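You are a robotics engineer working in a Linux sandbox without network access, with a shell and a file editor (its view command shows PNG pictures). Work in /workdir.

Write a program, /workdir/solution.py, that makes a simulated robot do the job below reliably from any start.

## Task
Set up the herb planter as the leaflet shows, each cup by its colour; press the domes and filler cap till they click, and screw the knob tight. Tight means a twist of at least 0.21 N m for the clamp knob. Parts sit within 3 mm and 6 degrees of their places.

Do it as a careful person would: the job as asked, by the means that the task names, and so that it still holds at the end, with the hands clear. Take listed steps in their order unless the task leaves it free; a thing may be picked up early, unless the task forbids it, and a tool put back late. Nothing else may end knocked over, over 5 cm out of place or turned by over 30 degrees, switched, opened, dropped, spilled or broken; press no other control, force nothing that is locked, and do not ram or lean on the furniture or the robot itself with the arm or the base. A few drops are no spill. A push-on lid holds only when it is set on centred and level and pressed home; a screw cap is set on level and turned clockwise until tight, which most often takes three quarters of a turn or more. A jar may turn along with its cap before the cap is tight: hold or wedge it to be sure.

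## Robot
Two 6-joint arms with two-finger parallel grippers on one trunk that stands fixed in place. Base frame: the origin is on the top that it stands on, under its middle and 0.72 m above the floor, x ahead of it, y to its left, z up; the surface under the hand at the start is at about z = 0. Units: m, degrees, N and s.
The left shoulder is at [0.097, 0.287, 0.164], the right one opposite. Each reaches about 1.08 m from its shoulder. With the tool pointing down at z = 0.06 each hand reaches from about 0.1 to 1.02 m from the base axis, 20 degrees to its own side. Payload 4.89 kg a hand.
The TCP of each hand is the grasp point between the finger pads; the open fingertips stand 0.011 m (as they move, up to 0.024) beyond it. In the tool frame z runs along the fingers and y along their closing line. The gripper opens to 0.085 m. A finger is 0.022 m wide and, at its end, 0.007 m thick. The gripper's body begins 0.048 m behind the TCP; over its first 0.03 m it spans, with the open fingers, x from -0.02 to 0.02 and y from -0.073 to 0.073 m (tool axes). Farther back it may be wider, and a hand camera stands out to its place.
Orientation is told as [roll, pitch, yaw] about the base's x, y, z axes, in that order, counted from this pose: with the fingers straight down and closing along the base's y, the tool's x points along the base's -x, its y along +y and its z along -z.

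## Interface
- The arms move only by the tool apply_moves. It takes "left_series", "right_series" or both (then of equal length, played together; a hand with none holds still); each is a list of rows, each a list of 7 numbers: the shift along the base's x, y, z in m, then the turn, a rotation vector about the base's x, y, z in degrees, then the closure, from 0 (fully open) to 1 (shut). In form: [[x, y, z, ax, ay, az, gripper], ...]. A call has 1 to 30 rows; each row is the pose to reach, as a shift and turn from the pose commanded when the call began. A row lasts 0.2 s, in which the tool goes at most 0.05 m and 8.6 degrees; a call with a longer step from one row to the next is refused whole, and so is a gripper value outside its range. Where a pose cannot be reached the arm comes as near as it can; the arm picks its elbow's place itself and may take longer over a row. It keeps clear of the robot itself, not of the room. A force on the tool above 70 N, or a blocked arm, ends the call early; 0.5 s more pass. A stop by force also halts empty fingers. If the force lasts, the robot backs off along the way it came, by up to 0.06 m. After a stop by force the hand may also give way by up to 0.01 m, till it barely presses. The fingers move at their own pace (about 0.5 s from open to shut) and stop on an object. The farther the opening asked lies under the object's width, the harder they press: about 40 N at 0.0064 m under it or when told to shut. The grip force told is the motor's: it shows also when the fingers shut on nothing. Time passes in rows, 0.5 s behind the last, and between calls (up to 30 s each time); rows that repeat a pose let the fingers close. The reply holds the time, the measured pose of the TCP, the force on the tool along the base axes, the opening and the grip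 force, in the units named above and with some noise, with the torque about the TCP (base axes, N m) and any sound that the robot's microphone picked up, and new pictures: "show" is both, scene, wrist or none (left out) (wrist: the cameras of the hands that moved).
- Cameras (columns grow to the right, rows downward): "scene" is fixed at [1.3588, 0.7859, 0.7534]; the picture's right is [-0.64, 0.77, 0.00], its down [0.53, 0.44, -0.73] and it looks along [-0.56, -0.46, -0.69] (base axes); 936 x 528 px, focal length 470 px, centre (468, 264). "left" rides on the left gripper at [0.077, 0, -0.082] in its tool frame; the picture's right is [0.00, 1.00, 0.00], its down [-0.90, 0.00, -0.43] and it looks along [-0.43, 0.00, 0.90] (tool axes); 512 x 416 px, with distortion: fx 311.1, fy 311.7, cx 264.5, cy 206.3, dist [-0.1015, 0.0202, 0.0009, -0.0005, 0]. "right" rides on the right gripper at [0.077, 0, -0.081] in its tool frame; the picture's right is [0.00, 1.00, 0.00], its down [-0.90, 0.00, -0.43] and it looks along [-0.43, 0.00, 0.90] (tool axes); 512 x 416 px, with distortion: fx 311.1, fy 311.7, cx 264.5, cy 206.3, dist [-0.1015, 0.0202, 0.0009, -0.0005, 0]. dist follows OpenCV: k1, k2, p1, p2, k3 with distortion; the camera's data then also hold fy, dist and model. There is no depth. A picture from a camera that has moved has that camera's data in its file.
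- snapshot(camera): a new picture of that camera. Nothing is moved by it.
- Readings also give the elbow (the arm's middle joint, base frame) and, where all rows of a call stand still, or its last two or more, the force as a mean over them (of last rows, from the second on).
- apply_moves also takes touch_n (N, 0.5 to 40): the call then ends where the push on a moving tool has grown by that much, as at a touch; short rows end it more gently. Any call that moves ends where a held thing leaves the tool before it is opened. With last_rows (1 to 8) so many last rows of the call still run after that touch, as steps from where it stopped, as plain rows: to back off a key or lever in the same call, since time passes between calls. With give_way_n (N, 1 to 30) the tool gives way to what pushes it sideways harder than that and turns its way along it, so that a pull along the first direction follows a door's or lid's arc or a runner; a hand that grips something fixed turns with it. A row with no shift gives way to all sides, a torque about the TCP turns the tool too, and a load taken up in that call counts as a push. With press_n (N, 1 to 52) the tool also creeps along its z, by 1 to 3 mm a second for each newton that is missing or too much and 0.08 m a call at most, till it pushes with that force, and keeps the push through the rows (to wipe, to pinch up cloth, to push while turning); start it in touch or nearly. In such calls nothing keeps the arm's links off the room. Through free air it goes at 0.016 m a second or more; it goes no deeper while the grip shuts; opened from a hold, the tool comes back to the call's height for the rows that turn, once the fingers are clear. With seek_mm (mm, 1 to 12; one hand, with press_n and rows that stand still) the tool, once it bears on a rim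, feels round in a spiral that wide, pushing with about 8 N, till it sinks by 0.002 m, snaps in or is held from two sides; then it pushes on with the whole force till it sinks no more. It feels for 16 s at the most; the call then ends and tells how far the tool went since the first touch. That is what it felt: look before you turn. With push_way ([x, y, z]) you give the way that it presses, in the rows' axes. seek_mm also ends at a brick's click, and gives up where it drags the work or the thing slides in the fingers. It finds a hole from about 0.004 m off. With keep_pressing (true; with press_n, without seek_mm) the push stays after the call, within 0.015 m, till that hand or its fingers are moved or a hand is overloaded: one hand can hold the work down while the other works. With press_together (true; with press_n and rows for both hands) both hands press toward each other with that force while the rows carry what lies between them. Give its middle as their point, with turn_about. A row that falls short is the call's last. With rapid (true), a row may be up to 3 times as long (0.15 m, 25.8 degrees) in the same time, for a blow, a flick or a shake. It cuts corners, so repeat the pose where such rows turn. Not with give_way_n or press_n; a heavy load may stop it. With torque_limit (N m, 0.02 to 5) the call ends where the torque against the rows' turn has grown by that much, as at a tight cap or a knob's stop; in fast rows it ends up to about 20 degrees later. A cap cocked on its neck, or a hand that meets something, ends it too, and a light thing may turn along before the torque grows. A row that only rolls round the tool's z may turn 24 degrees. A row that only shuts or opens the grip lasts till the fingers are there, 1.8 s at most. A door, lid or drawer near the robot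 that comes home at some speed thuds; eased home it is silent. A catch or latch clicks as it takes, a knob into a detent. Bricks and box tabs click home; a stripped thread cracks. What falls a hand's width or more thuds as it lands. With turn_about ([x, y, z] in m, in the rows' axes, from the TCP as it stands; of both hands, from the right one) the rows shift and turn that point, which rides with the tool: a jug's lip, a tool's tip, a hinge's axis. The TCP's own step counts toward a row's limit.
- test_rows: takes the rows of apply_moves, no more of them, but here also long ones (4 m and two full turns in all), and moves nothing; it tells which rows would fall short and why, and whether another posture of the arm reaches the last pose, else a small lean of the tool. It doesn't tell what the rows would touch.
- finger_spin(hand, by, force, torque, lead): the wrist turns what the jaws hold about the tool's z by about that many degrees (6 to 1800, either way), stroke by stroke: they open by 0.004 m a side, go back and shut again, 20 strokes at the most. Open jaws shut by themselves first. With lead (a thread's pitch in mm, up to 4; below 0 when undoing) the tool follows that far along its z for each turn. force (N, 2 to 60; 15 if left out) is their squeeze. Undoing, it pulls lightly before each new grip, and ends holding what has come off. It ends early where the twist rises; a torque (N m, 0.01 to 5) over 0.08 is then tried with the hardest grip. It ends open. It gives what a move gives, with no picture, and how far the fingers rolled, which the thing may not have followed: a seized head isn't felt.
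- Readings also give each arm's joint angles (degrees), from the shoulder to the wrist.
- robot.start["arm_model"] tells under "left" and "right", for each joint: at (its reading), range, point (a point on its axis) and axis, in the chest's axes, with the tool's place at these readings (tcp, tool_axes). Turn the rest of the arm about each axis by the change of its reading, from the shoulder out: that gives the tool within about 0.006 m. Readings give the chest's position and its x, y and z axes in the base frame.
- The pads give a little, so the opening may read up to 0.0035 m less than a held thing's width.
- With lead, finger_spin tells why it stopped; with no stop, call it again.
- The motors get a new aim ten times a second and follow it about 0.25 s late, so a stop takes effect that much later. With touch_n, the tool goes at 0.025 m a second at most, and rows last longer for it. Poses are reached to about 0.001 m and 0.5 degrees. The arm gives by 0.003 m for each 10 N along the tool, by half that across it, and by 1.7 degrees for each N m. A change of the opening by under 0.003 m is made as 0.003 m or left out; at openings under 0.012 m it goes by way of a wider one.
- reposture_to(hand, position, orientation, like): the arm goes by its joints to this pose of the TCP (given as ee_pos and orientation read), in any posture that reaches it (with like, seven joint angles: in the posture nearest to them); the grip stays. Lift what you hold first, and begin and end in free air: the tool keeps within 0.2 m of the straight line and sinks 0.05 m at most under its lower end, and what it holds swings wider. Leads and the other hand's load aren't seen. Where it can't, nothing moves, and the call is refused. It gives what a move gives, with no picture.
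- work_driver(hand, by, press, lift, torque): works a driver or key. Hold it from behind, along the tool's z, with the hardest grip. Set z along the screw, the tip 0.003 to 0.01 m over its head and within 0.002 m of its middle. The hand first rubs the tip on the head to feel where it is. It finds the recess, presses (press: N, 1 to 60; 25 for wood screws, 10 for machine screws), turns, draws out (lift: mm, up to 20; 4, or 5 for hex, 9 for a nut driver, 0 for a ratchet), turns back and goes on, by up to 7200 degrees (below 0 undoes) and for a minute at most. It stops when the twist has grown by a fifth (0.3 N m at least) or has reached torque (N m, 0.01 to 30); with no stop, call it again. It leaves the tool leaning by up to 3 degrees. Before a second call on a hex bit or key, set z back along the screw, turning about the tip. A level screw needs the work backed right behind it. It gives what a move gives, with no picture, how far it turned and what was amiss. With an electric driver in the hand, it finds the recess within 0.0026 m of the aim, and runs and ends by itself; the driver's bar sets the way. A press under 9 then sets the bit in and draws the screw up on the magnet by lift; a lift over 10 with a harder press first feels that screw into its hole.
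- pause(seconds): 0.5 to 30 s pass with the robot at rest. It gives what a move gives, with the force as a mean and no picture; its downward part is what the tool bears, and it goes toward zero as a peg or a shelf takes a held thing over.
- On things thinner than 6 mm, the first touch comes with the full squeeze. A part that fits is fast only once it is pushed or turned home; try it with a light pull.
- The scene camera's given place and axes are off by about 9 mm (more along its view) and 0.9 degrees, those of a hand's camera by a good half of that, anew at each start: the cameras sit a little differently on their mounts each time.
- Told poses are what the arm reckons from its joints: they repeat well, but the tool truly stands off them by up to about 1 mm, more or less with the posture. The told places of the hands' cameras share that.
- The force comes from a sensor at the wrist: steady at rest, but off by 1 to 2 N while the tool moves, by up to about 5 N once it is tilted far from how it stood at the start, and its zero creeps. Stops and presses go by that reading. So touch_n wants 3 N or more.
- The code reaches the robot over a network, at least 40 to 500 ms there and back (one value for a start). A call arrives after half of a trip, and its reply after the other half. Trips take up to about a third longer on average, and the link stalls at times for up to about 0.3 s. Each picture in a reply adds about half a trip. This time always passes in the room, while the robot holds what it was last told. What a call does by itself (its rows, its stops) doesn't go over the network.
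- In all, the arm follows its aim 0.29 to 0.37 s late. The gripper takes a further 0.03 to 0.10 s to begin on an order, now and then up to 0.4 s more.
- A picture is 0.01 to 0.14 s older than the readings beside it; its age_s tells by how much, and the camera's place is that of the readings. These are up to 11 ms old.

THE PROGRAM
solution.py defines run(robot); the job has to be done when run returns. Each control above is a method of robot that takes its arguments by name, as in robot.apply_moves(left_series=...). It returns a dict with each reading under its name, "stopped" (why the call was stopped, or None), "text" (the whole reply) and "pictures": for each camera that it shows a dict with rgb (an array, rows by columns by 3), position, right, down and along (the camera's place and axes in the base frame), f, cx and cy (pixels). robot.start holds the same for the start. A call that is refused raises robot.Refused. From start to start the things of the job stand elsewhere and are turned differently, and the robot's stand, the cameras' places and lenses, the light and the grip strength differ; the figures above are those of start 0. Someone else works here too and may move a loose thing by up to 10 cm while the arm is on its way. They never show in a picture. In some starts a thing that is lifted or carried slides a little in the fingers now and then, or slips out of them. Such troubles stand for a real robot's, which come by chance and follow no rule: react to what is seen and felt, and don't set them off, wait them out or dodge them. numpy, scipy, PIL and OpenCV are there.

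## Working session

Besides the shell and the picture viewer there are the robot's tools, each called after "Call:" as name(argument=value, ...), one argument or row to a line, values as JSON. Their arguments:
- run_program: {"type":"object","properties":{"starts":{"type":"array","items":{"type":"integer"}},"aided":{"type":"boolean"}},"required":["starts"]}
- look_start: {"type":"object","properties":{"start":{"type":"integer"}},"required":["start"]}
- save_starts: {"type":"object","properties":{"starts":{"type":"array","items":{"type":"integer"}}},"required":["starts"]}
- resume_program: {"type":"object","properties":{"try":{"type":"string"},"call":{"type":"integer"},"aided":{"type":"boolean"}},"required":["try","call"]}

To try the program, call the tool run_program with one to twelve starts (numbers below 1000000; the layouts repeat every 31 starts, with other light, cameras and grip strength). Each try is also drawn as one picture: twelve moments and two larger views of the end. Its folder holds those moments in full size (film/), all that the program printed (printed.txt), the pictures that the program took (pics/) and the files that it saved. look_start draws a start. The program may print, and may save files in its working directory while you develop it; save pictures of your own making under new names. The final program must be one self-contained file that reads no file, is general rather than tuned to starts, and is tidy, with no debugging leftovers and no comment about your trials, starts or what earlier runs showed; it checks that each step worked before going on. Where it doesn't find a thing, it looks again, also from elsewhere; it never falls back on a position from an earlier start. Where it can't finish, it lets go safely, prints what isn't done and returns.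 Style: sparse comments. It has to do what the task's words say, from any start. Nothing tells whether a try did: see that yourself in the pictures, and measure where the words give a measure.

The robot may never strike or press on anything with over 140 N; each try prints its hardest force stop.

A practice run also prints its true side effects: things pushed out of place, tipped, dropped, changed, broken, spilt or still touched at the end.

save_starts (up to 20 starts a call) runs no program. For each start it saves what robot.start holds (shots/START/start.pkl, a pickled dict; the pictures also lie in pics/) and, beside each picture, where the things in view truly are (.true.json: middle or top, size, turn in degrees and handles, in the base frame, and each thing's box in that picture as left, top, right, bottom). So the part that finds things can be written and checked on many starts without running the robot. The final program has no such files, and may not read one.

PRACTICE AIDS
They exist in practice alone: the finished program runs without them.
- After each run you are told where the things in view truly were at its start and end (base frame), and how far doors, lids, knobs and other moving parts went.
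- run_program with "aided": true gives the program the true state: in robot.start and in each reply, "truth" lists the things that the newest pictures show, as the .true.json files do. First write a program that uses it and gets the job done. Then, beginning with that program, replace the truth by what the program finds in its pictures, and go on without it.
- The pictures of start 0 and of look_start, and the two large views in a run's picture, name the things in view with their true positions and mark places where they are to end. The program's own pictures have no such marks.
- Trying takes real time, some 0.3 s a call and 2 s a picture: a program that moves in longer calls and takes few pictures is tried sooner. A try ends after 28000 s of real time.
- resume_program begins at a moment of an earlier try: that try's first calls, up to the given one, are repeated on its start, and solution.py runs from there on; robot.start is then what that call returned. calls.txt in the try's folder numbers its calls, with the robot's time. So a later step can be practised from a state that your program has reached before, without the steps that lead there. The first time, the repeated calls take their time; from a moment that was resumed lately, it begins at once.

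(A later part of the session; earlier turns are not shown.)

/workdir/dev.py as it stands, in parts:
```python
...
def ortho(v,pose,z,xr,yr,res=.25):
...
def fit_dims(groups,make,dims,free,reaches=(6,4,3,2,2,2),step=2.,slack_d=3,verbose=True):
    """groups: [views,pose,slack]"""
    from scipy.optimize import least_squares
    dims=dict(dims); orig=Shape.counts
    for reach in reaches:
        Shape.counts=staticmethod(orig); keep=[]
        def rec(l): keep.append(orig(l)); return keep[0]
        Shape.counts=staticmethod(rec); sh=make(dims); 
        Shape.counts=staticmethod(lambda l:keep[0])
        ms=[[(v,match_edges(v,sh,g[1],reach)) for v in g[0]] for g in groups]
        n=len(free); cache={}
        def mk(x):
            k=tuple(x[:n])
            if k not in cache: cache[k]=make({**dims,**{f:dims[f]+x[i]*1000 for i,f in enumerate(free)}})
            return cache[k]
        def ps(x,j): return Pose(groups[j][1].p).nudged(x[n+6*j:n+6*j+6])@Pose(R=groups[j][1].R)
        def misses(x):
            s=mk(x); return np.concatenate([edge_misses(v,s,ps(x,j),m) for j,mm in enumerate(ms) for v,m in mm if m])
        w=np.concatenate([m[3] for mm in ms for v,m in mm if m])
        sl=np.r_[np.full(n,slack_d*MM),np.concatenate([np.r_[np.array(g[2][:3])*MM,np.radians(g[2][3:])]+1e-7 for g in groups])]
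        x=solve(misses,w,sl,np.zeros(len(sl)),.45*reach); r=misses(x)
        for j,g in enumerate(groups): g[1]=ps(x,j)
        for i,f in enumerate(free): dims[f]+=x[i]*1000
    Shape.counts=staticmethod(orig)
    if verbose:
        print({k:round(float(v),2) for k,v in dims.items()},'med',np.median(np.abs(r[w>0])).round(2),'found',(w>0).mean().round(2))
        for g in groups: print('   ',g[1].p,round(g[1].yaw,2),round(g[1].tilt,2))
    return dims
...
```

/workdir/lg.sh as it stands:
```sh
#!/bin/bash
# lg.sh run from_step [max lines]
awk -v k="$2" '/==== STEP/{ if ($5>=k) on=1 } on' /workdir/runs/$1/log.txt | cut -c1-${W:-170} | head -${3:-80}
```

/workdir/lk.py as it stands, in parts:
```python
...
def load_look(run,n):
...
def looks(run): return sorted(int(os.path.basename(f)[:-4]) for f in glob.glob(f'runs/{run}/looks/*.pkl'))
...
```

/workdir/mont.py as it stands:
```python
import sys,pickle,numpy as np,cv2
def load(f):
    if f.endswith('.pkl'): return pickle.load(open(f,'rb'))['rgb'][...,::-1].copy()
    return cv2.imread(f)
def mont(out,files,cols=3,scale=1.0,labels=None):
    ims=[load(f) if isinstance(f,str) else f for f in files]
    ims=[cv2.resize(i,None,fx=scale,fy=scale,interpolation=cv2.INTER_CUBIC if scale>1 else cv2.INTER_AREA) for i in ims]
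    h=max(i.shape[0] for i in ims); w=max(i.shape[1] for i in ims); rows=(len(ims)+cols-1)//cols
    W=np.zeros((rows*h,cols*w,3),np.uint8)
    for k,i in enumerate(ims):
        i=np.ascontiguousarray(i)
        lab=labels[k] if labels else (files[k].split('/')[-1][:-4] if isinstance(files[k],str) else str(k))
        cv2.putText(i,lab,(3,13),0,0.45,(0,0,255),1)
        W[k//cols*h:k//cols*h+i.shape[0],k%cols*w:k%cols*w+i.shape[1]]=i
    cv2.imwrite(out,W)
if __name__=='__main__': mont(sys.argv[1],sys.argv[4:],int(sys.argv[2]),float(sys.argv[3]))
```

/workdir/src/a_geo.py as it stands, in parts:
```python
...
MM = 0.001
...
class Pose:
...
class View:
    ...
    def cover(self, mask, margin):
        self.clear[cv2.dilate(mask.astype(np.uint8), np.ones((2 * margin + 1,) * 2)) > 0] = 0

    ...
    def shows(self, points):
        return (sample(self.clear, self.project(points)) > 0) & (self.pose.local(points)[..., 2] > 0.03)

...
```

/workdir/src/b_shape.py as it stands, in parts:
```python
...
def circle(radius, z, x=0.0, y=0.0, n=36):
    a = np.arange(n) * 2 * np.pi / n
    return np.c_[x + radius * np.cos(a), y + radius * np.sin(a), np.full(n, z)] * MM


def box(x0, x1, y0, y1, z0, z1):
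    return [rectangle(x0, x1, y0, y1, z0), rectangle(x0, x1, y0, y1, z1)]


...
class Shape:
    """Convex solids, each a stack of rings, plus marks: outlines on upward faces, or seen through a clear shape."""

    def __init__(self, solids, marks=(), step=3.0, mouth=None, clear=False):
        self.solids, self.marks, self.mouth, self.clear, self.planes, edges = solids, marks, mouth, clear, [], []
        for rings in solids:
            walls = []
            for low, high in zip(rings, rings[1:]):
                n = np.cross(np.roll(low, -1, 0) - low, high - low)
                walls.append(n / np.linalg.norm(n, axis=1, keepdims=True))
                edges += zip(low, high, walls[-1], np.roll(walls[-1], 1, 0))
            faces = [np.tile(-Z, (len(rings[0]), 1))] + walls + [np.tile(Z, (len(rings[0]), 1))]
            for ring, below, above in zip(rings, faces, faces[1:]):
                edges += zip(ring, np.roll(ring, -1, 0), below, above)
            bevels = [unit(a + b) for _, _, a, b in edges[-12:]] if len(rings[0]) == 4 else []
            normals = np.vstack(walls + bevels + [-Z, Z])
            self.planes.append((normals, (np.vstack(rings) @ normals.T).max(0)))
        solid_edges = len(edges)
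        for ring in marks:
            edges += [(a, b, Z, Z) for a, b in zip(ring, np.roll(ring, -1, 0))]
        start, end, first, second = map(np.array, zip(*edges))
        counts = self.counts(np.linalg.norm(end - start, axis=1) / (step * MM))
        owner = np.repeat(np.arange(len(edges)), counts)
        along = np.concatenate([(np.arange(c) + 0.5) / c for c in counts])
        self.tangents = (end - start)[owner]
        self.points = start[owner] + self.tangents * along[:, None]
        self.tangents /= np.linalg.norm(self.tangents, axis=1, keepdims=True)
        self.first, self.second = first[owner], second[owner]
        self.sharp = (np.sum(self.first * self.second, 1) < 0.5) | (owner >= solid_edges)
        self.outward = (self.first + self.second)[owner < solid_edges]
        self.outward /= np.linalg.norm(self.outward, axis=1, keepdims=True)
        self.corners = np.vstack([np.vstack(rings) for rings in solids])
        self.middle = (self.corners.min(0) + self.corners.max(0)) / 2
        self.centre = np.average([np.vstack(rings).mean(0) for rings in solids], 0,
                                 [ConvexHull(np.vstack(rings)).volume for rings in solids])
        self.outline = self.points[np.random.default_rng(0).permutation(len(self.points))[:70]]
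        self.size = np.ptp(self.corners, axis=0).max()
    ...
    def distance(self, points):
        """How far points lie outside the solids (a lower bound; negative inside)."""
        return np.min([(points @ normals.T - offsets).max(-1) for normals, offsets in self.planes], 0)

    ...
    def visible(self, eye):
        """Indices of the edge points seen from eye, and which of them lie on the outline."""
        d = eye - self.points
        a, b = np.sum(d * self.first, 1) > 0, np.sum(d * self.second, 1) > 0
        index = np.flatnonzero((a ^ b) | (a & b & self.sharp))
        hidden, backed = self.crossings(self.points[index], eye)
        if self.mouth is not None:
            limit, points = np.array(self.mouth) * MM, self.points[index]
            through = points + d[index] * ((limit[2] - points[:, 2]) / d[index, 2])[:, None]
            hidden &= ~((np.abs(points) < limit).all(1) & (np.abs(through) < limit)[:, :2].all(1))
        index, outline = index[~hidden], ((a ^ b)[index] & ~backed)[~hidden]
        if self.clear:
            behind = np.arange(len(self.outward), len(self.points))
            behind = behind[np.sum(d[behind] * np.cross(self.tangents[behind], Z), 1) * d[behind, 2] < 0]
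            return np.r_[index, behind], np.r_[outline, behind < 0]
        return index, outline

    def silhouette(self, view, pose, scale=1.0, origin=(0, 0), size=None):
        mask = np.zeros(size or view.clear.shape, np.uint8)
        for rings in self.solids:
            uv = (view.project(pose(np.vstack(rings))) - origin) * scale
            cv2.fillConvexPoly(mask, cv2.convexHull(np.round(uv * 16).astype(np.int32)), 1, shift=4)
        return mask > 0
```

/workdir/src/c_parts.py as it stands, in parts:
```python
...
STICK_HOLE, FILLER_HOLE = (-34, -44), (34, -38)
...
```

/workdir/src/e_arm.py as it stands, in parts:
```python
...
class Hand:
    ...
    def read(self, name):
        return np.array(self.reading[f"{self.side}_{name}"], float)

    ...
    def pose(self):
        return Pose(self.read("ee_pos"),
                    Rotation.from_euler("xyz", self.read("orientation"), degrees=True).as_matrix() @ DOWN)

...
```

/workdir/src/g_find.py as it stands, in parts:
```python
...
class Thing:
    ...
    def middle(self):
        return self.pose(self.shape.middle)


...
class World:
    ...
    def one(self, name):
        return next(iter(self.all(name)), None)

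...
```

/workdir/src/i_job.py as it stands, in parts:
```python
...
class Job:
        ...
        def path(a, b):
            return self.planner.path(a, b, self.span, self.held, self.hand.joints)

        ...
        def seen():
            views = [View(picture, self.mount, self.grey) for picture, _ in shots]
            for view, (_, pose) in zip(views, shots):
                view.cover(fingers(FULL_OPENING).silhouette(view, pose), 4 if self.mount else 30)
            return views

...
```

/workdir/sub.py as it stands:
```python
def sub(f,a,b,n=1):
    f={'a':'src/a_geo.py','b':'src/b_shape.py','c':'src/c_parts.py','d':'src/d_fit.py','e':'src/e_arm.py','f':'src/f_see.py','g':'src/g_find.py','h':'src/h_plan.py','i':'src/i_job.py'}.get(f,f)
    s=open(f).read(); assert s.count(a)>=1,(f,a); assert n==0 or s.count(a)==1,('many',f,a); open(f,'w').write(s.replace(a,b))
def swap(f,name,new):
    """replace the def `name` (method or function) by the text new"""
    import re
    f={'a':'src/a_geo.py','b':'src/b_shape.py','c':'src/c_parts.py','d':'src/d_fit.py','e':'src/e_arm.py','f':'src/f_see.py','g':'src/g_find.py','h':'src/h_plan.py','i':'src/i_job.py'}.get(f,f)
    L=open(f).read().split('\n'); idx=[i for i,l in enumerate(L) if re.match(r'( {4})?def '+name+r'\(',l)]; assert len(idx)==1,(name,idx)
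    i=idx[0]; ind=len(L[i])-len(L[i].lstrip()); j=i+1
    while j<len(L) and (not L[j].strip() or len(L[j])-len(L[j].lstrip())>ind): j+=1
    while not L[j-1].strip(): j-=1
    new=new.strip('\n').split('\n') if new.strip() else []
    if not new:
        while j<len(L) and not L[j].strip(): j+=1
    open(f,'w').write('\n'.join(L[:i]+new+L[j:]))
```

View /workdir/v/m.png

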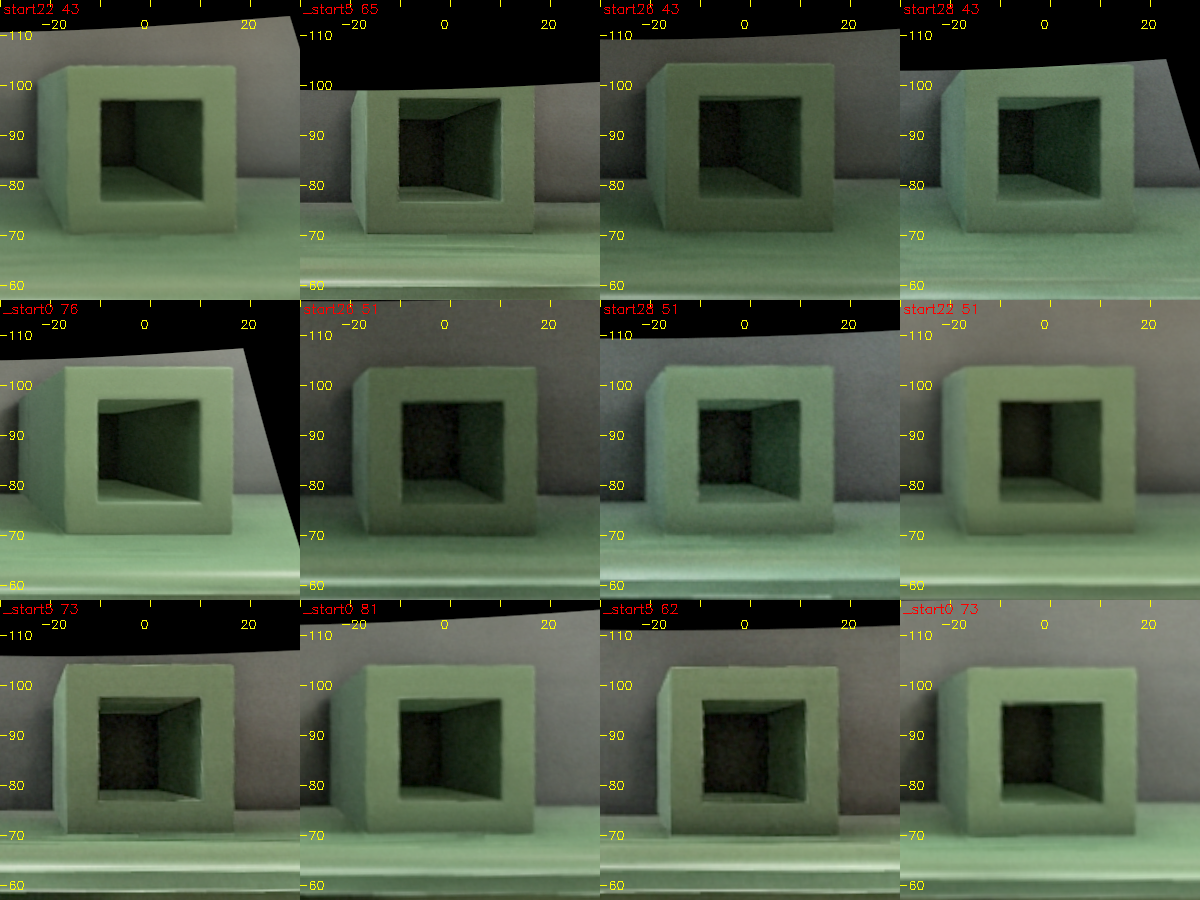

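```bash
cd /workdir && ./lg.sh 014_start5 16 200 | grep -v -e "stopped touch" -e down -e anchor | tail -40; ./lg.sh 014_start13 16 200 | grep -v -e "stopped touch" -e down -e anchor | tail -22
```

```text
269 434s MISHAP Mishap the post doesn't go in
270 436s resting [0]
272 442s hold post [0.4 0.1 0.3] [-0.  0.  0.] 0.67
272 442s hold post [2.1 0.2 1.5] [-0.   0.9  0. ] 0.77
274 447s aside post [ 135.  -120.1    0. ] tilt 0 tool 3 [-0.1  0.1  1.3]
278 452s sight post [-0.7 -0.1 -1.7] tilt 0 score 0.72
280 455s sight post [ 0.1 -0.4  0. ] tilt 0 score 0.71
284 462s grip post tilt 0 direct True w 19.9/20.0 [ 0.2 -0.4 -0.5] [0.1 0.1 0.3] 38.5
287 471s hold post [-1.1 -0.6  0. ] [ 0.2 -0.4 -0. ] 0.55
287 471s hold post [ 2.6 -1.2  1. ] [ 0.4  1.1 -0. ] 0.42
290 473s hold post [ 1.3 -0.2  0. ] [ 0.   0.5 -0. ] 0.29
290 473s hold post [1.4 0.5 0.4] [-0.2  0.   0. ] 0.29
290 473s hold post [1.4 0.5 0.4] [-0.2  0.   0. ] 0.29
290 473s hold search post [ 151.5   -1.  -165. ] [ 0.1 99.9 -0.3] 0.53
290 473s MISHAP Mishap the post has slid in the fingers
291 475s resting [260, 275]
292 482s MISHAP Mishap the post slipped out
300 492s look_for post [(array([ 0.3, -0.4,  0.1]), np.float64(0.6515418208085477))]
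302 503s track post 0.08 [(array([-196.3,  -12.5,   -0. ]), 0, 0.29)]
302 503s MISHAP Mishap the post is gone
309 511s look_for post [(array([ 0.3, -0.1,  0. ]), np.float64(0.44739246574586444))]
311 519s track post 0.27 [(array([-139.4,  -37.3,   -9.5]), 90, 0.7)]
311 519s sight post [-139.4  -37.3   -9.5] tilt 90 score 0.70
313 524s sight post [ 0.8 -0.6  0.2] tilt 90 score 0.62
316 531s grip post tilt 0 direct False w 0.0/20.0 [-0.4  0.1 -0.1] [ 0.7 -0.1 -0.3] 28.0
316 531s MISHAP Mishap the post isn't gripped well
320 536s track post -0.02 [(array([  0.3, -92.8,  -0.2]), 90, 0.64)]
320 536s sight post [  0.3 -92.8  -0.2] tilt 90 score 0.64
322 540s sight post [0.1 0.1 0. ] tilt 90 score 0.65
324 542s sight post [-0.  -0.1  0. ] tilt 90 score 0.65
326 543s sight post [-0.  -0.1 -0. ] tilt 90 score 0.63
328 544s sight post [-0.1 -0.2  0. ] tilt 90 score 0.63
328 544s MISHAP Mishap the post can't be made out
331 547s sight post [-0.5 -0.   1.8] tilt 91 score 0.61
333 549s sight post [-0.1 -0.2 -3.5] tilt 90 score 0.57
335 550s sight post [0.1 0.3 4.2] tilt 91 score 0.61
337 552s sight post [-0.1 -0.3 -4.2] tilt 90 score 0.58
339 553s sight post [0.2 0.3 3.9] tilt 92 score 0.62
339 553s MISHAP Mishap the post can't be made out
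341 561s END cpu 68
404 703s resting [0]
407 712s hold post [-0.2 -0.9 -0. ] [ 0.2 -0.1 -0.1] 0.76
407 712s hold post [-0.3 -0.9 -0. ] [ 0.2 -0.2 -0. ] 0.78
409 717s aside post [ 159.8 -119.9    0. ] tilt 0 tool 0 [-0.  -0.   0.6]
413 722s sight post [-0.8 -0.  -0.6] tilt 0 score 0.77
415 725s sight post [ 0.2  0.2 -0.1] tilt 0 score 0.79
418 732s grip post tilt 0 direct True w 19.8/20.0 [-0.3 -0.5 -0.4] [0.1 0.1 0.3] 41.9
422 742s hold post [-0.5 -0.1 -0.1] [-0.  -0.2 -0. ] 0.56
422 742s hold post [-0.4 -0.1 -0.5] [-0.1 -0.1  0. ] 0.59
425 746s hold post [-0.3  0.1 -0. ] [-0.1 -0.1 -0. ] 0.68
425 746s hold post [-0.2  0.2 -0.5] [-0.2 -0.2  0. ] 0.70
465 809s MISHAP Mishap the post doesn't go in
468 812s hold post [-0.1 -0.1 -0.1] [-0. -0. -0.] 0.57
468 812s hold post [-0.  -0.1 -0.4] [-0.  0.  0.] 0.59
471 816s hold post [ 0.5 -0.1  0.2] [ 0.   0.1 -0. ] 0.61
471 816s hold post [ 0.5 -0.1  0.2] [0.  0.1 0. ] 0.61
514 883s MISHAP Mishap the post doesn't go in
515 885s resting [0]
517 892s hold post [-1.   0.5 -0.2] [-0.2 -0.3  0. ] 0.78
517 892s hold post [-1.1  0.6 -0.6] [-0.2 -0.5  0. ] 0.79
519 897s aside post [ 159.8 -119.9    0. ] tilt 0 tool 1 [ 0.6 -0.   0.1]
522 907s END cpu 41
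```

```bash
cd /workdir && python lk.py 1.2 3 014_start5:287,290,313,322:post,tank 014_start13:413,415:post
```

```text
(no output)
```

View /workdir/v/m.png

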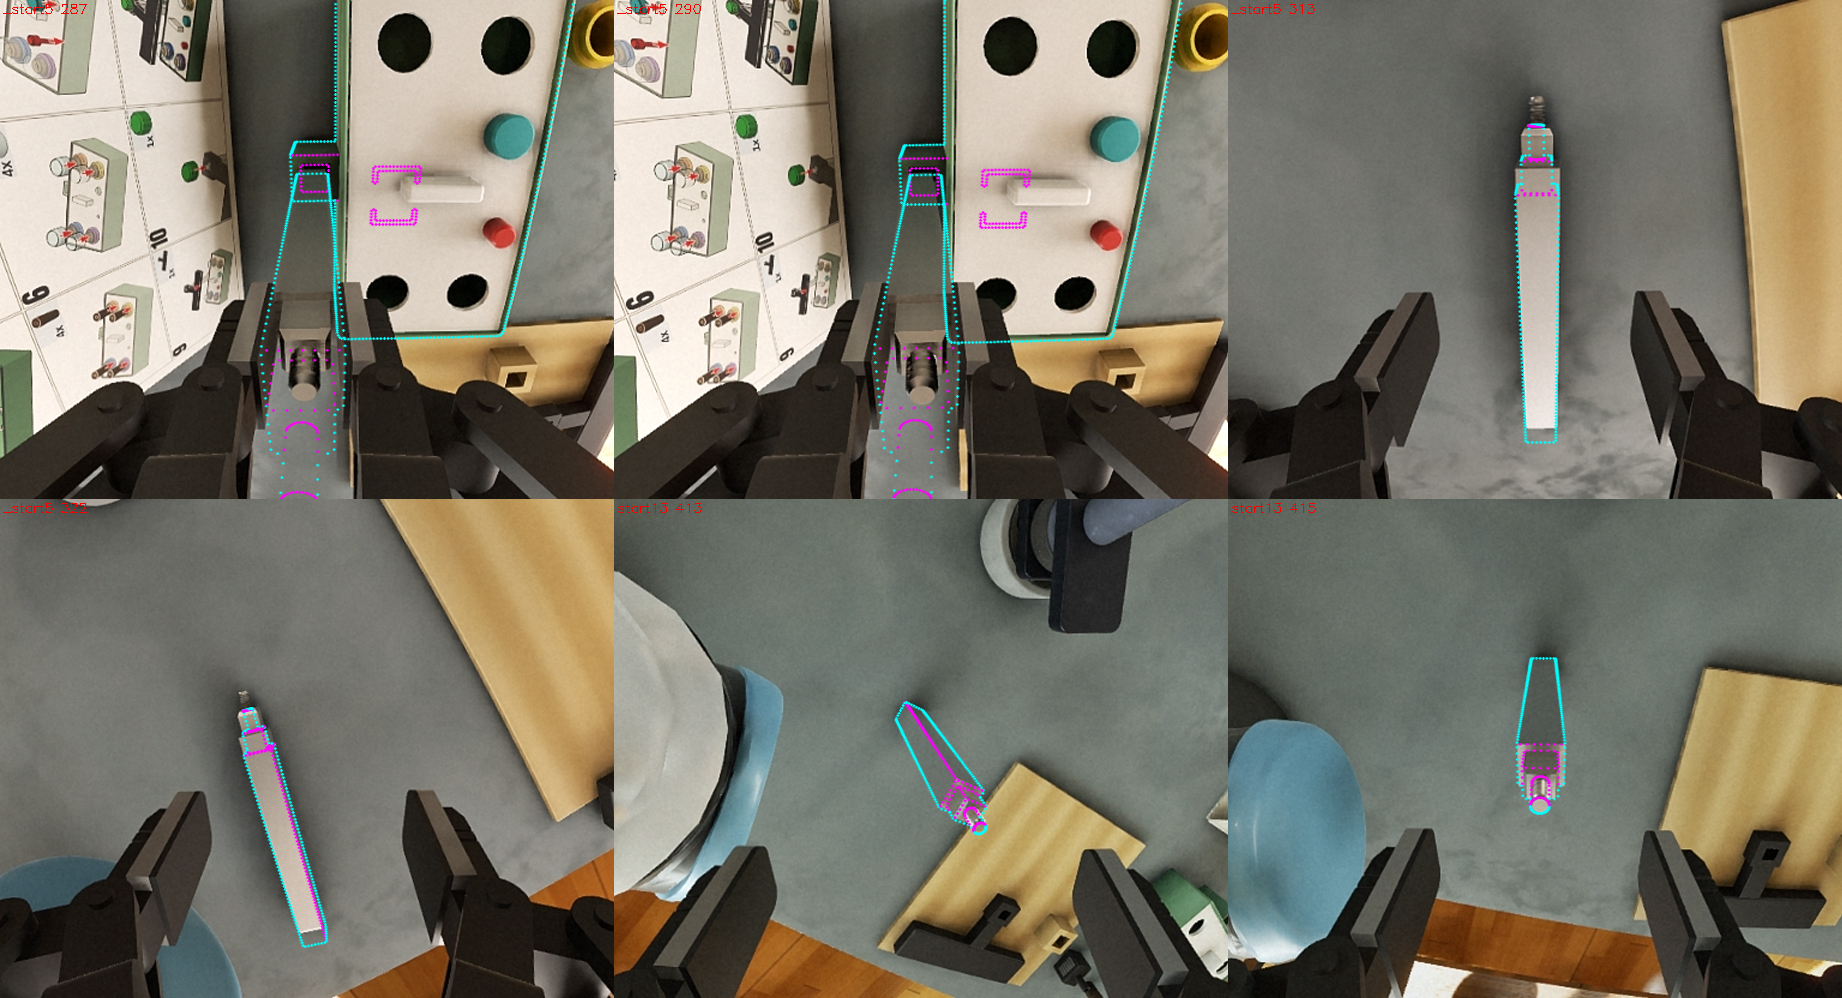

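```bash
cd /workdir && cat > v/t31.py <<'E'
exec(open('lk.py').read().split("if __name__")[0])
groups=[]
for run in [os.path.basename(d) for d in sorted(glob.glob('runs/014_start*'))]:
    k=0
    for n in looks(run):
        if n<45: continue
        v,W,T,held=load_look(run,n); d=W.one('deck')
        if not d or not d.home or k>=7: continue
        if v.shows(d.pose(circle(10,4,*FILLER_HOLE))).mean()<.5 and v.shows(d.pose(circle(4,4,*STICK_HOLE))).mean()<.5: continue
        if held: v.cover(held[0].shape.silhouette(v,held[0].pose),4)
        for t in W.things:
            if t.home and t.name in('stick','cap','post'): v.cover(t.shape.silhouette(v,t.pose),3)
        groups.append([[v],Pose([*d.pose.p[:2],.072],d.pose.R),[2,2,.3,0,0,1]]); k+=1
print(len(groups))
def make(d):
    return Shape([box(-d['a'],d['a'],-d['b'],d['b'],d['t']-2.5,d['t']),box(-d['hw'],d['hw'],d['h0'],d['h1'],d['t'],d['ht'])],
      [circle(d['cr'],d['z'],sx*d['cx'],sy*d['cy']) for sx in(1,-1) for sy in(1,-1)]+[circle(d['sr'],d['z'],d['sx'],d['sy'],n=16),circle(d['fr'],d['z'],d['fx'],d['fy'],n=24)])
dims=dict(a=125.2,b=65.2,t=4.5,hw=6,h0=-20,h1=30,ht=28.8,cr=16.8,z=4.5,cx=88,cy=32,sr=4.2,sx=-34,sy=-44,fr=10.5,fx=34,fy=-38)
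for free in (list(dims),):
    r=fit_dims(groups,make,dims,free,verbose=False); print({k:round(float(x),2) for k,x in r.items()})
print(np.mean([g[1].p[2] for g in groups]))
ims=[]
for g in groups[::4][:10]:
    im=ortho(g[0][0],g[1],5,(-50,50),(-70,-15),.25); ims.append(im)
mont('v/m.png',ims,4,1,['']*len(ims))
E
time python v/t31.py
```

```text
42
{'a': 125.18, 'b': 64.95, 't': 4.87, 'hw': 5.36, 'h0': -19.03, 'h1': 29.97, 'ht': 28.85, 'cr': 16.2, 'z': 4.3, 'cx': 87.8, 'cy': 31.93, 'sr': 4.09, 'sx': -34.03, 'sy': -44.07, 'fr': 10.31, 'fx': 33.96, 'fy': -38.15}
0.07200005283397864
real	0m8.373s
user	0m9.320s
sys	0m0.273s
```

View /workdir/v/m.png

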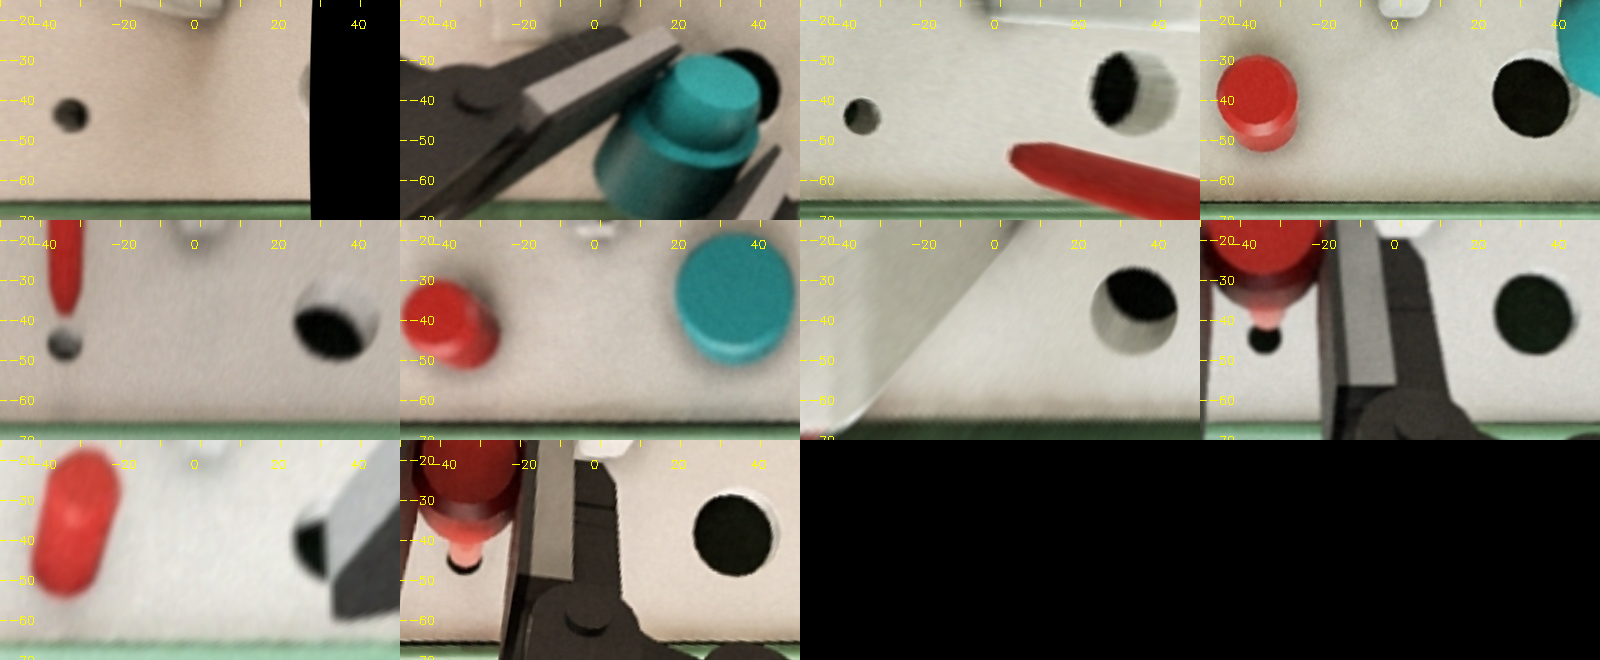

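```bash
cd /workdir && python - <<'E'
from sub import *
sub('b','''    """Convex solids, each a stack of rings, plus marks: outlines on upward faces, or seen through a clear shape."""

    def __init__(self, solids, marks=(), step=3.0, mouth=None, clear=False):
        self.solids, self.marks, self.mouth, self.clear, self.planes, edges = solids, marks, mouth, clear, [], []
''','''    """Convex solids, each a stack of rings, with points along their edges (at `most` so many on one edge).

    marks: outlines on upward faces, or seen through a clear shape; holes: lower and upper rings of through holes;
    mouth: the half-widths and height of an opening through which the inside is seen."""

    def __init__(self, solids, marks=(), step=3.0, most=999, holes=(), mouth=None, clear=False):
        self.solids, self.mouth, self.clear, self.planes, edges = solids, mouth, clear, [], []
''')
sub('b','''        for ring in marks:
            edges += [(a, b, Z, Z) for a, b in zip(ring, np.roll(ring, -1, 0))]
        start, end, first, second = map(np.array, zip(*edges))
        counts = self.counts(np.linalg.norm(end - start, axis=1) / (step * MM))
        owner = np.repeat(np.arange(len(edges)), counts)
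''','''        for ring, normal in [(ring, Z) for ring in marks] + [(ring, 0 * Z) for hole in holes for ring in hole]:
            edges += [(a, b, normal, normal) for a, b in zip(ring, np.roll(ring, -1, 0))]
        start, end, first, second = map(np.array, zip(*edges))
        counts = self.counts(np.minimum(np.linalg.norm(end - start, axis=1) / (step * MM), most))
        owner = np.repeat(np.arange(len(edges)), counts)
''')
sub('b','''        self.sharp = (np''','''        self.holes, self.rims = holes and Shape(holes), np.flatnonzero(~self.first.any(1))
        self.sharp = (np''')
sub('b','''        if self.clear:
            behind = np.arange(len(self.outward), len(self.points))
            behind = behind[np.sum(d[behind] * np.cross(self.tangents[behind], Z), 1) * d[behind, 2] < 0]
            return np.r_[index, behind], np.r_[outline, behind < 0]
        return index, outline
''','''        through = self.rims
        if self.holes:
            rims = self.points[through]
            across = 1.96 * (self.holes.middle[2] - rims[:, 2]) / d[through, 2]
            through = through[self.holes.distance(rims + d[through] * across[:, None]) < 0]
        elif self.clear:
            through = np.arange(len(self.outward), len(self.points))
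            through = through[np.sum(d[through] * np.cross(self.tangents[through], Z), 1) * d[through, 2] < 0]
        return np.r_[index, through], np.r_[outline, through < 0]
''')
E
grep -n "\.marks" src/*.py
sed -i 's/^def make(d):/def make(d):\n    H=lambda r,x,y:lathe((r,d["zb"]),(r,d["z"]),x=x,y=y)\n    return Shape([box(-d["a"],d["a"],-d["b"],d["b"],d["t"]-3.5,d["t"]),box(-d["hw"],d["hw"],d["h0"],d["h1"],d["t"],d["ht"])],holes=[H(d["cr"],sx*d["cx"],sy*d["cy"]) for sx in(1,-1) for sy in(1,-1)]+[H(d["sr"],d["sx"],d["sy"]),H(d["fr"],d["fx"],d["fy"])])/; s/z=4.5,cx/z=5,zb=0,cx/; s/^ims=\[\]$/ims=[draw(g[0][0],[(make(r),g[1])],zoom=1.3,crop=False) for g in groups[::7]]; mont("v\/m.png",ims,3,1,[""]*6); sys.exit()/' v/t31.py; time python v/t31.py
```

```text
42Traceback (most recent call last):
  File "/workdir/v/t31.py", line 22, in <module>
    r=fit_dims(groups,make,dims,free,verbose=False); print({k:round(float(x),2) for k,x in r.items()})
  File "<string>", line 42, in fit_dims
  File "/workdir/v/t31.py", line 17, in make
    return Shape([box(-d["a"],d["a"],-d["b"],d["b"],d["t"]-3.5,d["t"]),box(-d["hw"],d["hw"],d["h0"],d["h1"],d["t"],d["ht"])],holes=[H(d["cr"],sx*d["cx"],sy*d["cy"]) for sx in(1,-1) for sy in(1,-1)]+[H(d["sr"],d["sx"],d["sy"]),H(d["fr"],d["fx"],d["fy"])])
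  File "/workdir/src/b_shape.py", line 66, in __init__
    self.holes, self.rims = holes and Shape(holes), np.flatnonzero(~self.first.any(1))
                                      ~~~~~^^^^^^^
  File "/workdir/src/b_shape.py", line 60, in __init__
    owner = np.repeat(np.arange(len(edges)), counts)
    return _wrapfunc(a, 'repeat', repeats, axis=axis)
    return bound(*args, **kwds)
ValueError: operands could not be broadcast together with shape (648,) (456,)

real	0m2.147s
user	0m2.093s
sys	0m0.165s
```

View /workdir/v/m.png

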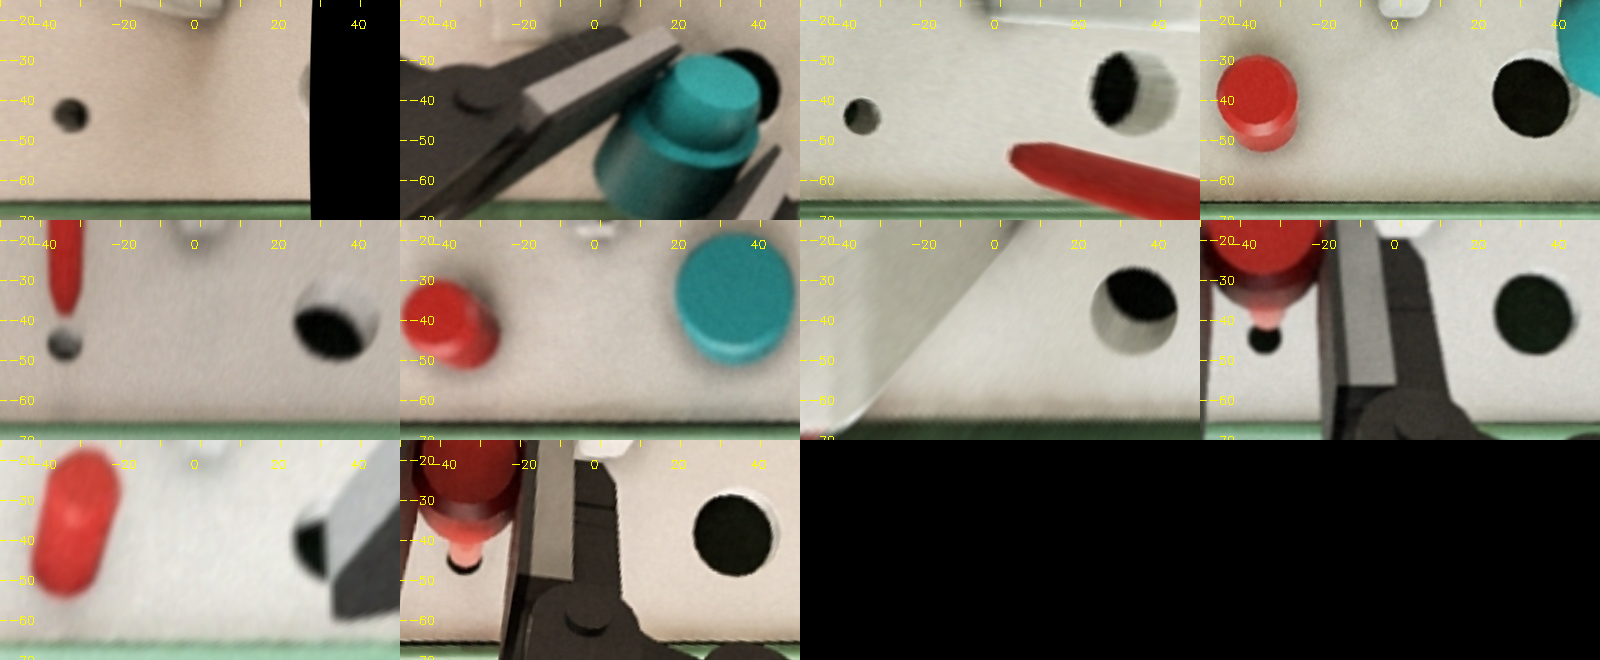

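```bash
cd /workdir && python - <<'E'
from sub import *
sub('dev.py',"keep=[]\n        def rec(l): keep.append(orig(l)); return keep[0]","keep={}\n        def rec(l): keep[len(l)]=orig(l); return keep[len(l)]")
sub('dev.py',"lambda l:keep[0]","lambda l:keep[len(l)]")
E
time python v/t31.py
```

```text
42
{'a': 125.2, 'b': 64.98, 't': 4.85, 'hw': 5.38, 'h0': -19.07, 'h1': 29.85, 'ht': 28.75, 'cr': 16.83, 'z': 4.55, 'zb': -0.42, 'cx': 88.23, 'cy': 32.11, 'sr': 4.43, 'sx': -34.15, 'sy': -44.03, 'fr': 10.71, 'fx': 34.12, 'fy': -38.12}
0.07199986345340738
real	0m10.379s
user	0m11.487s
sys	0m0.521s
```

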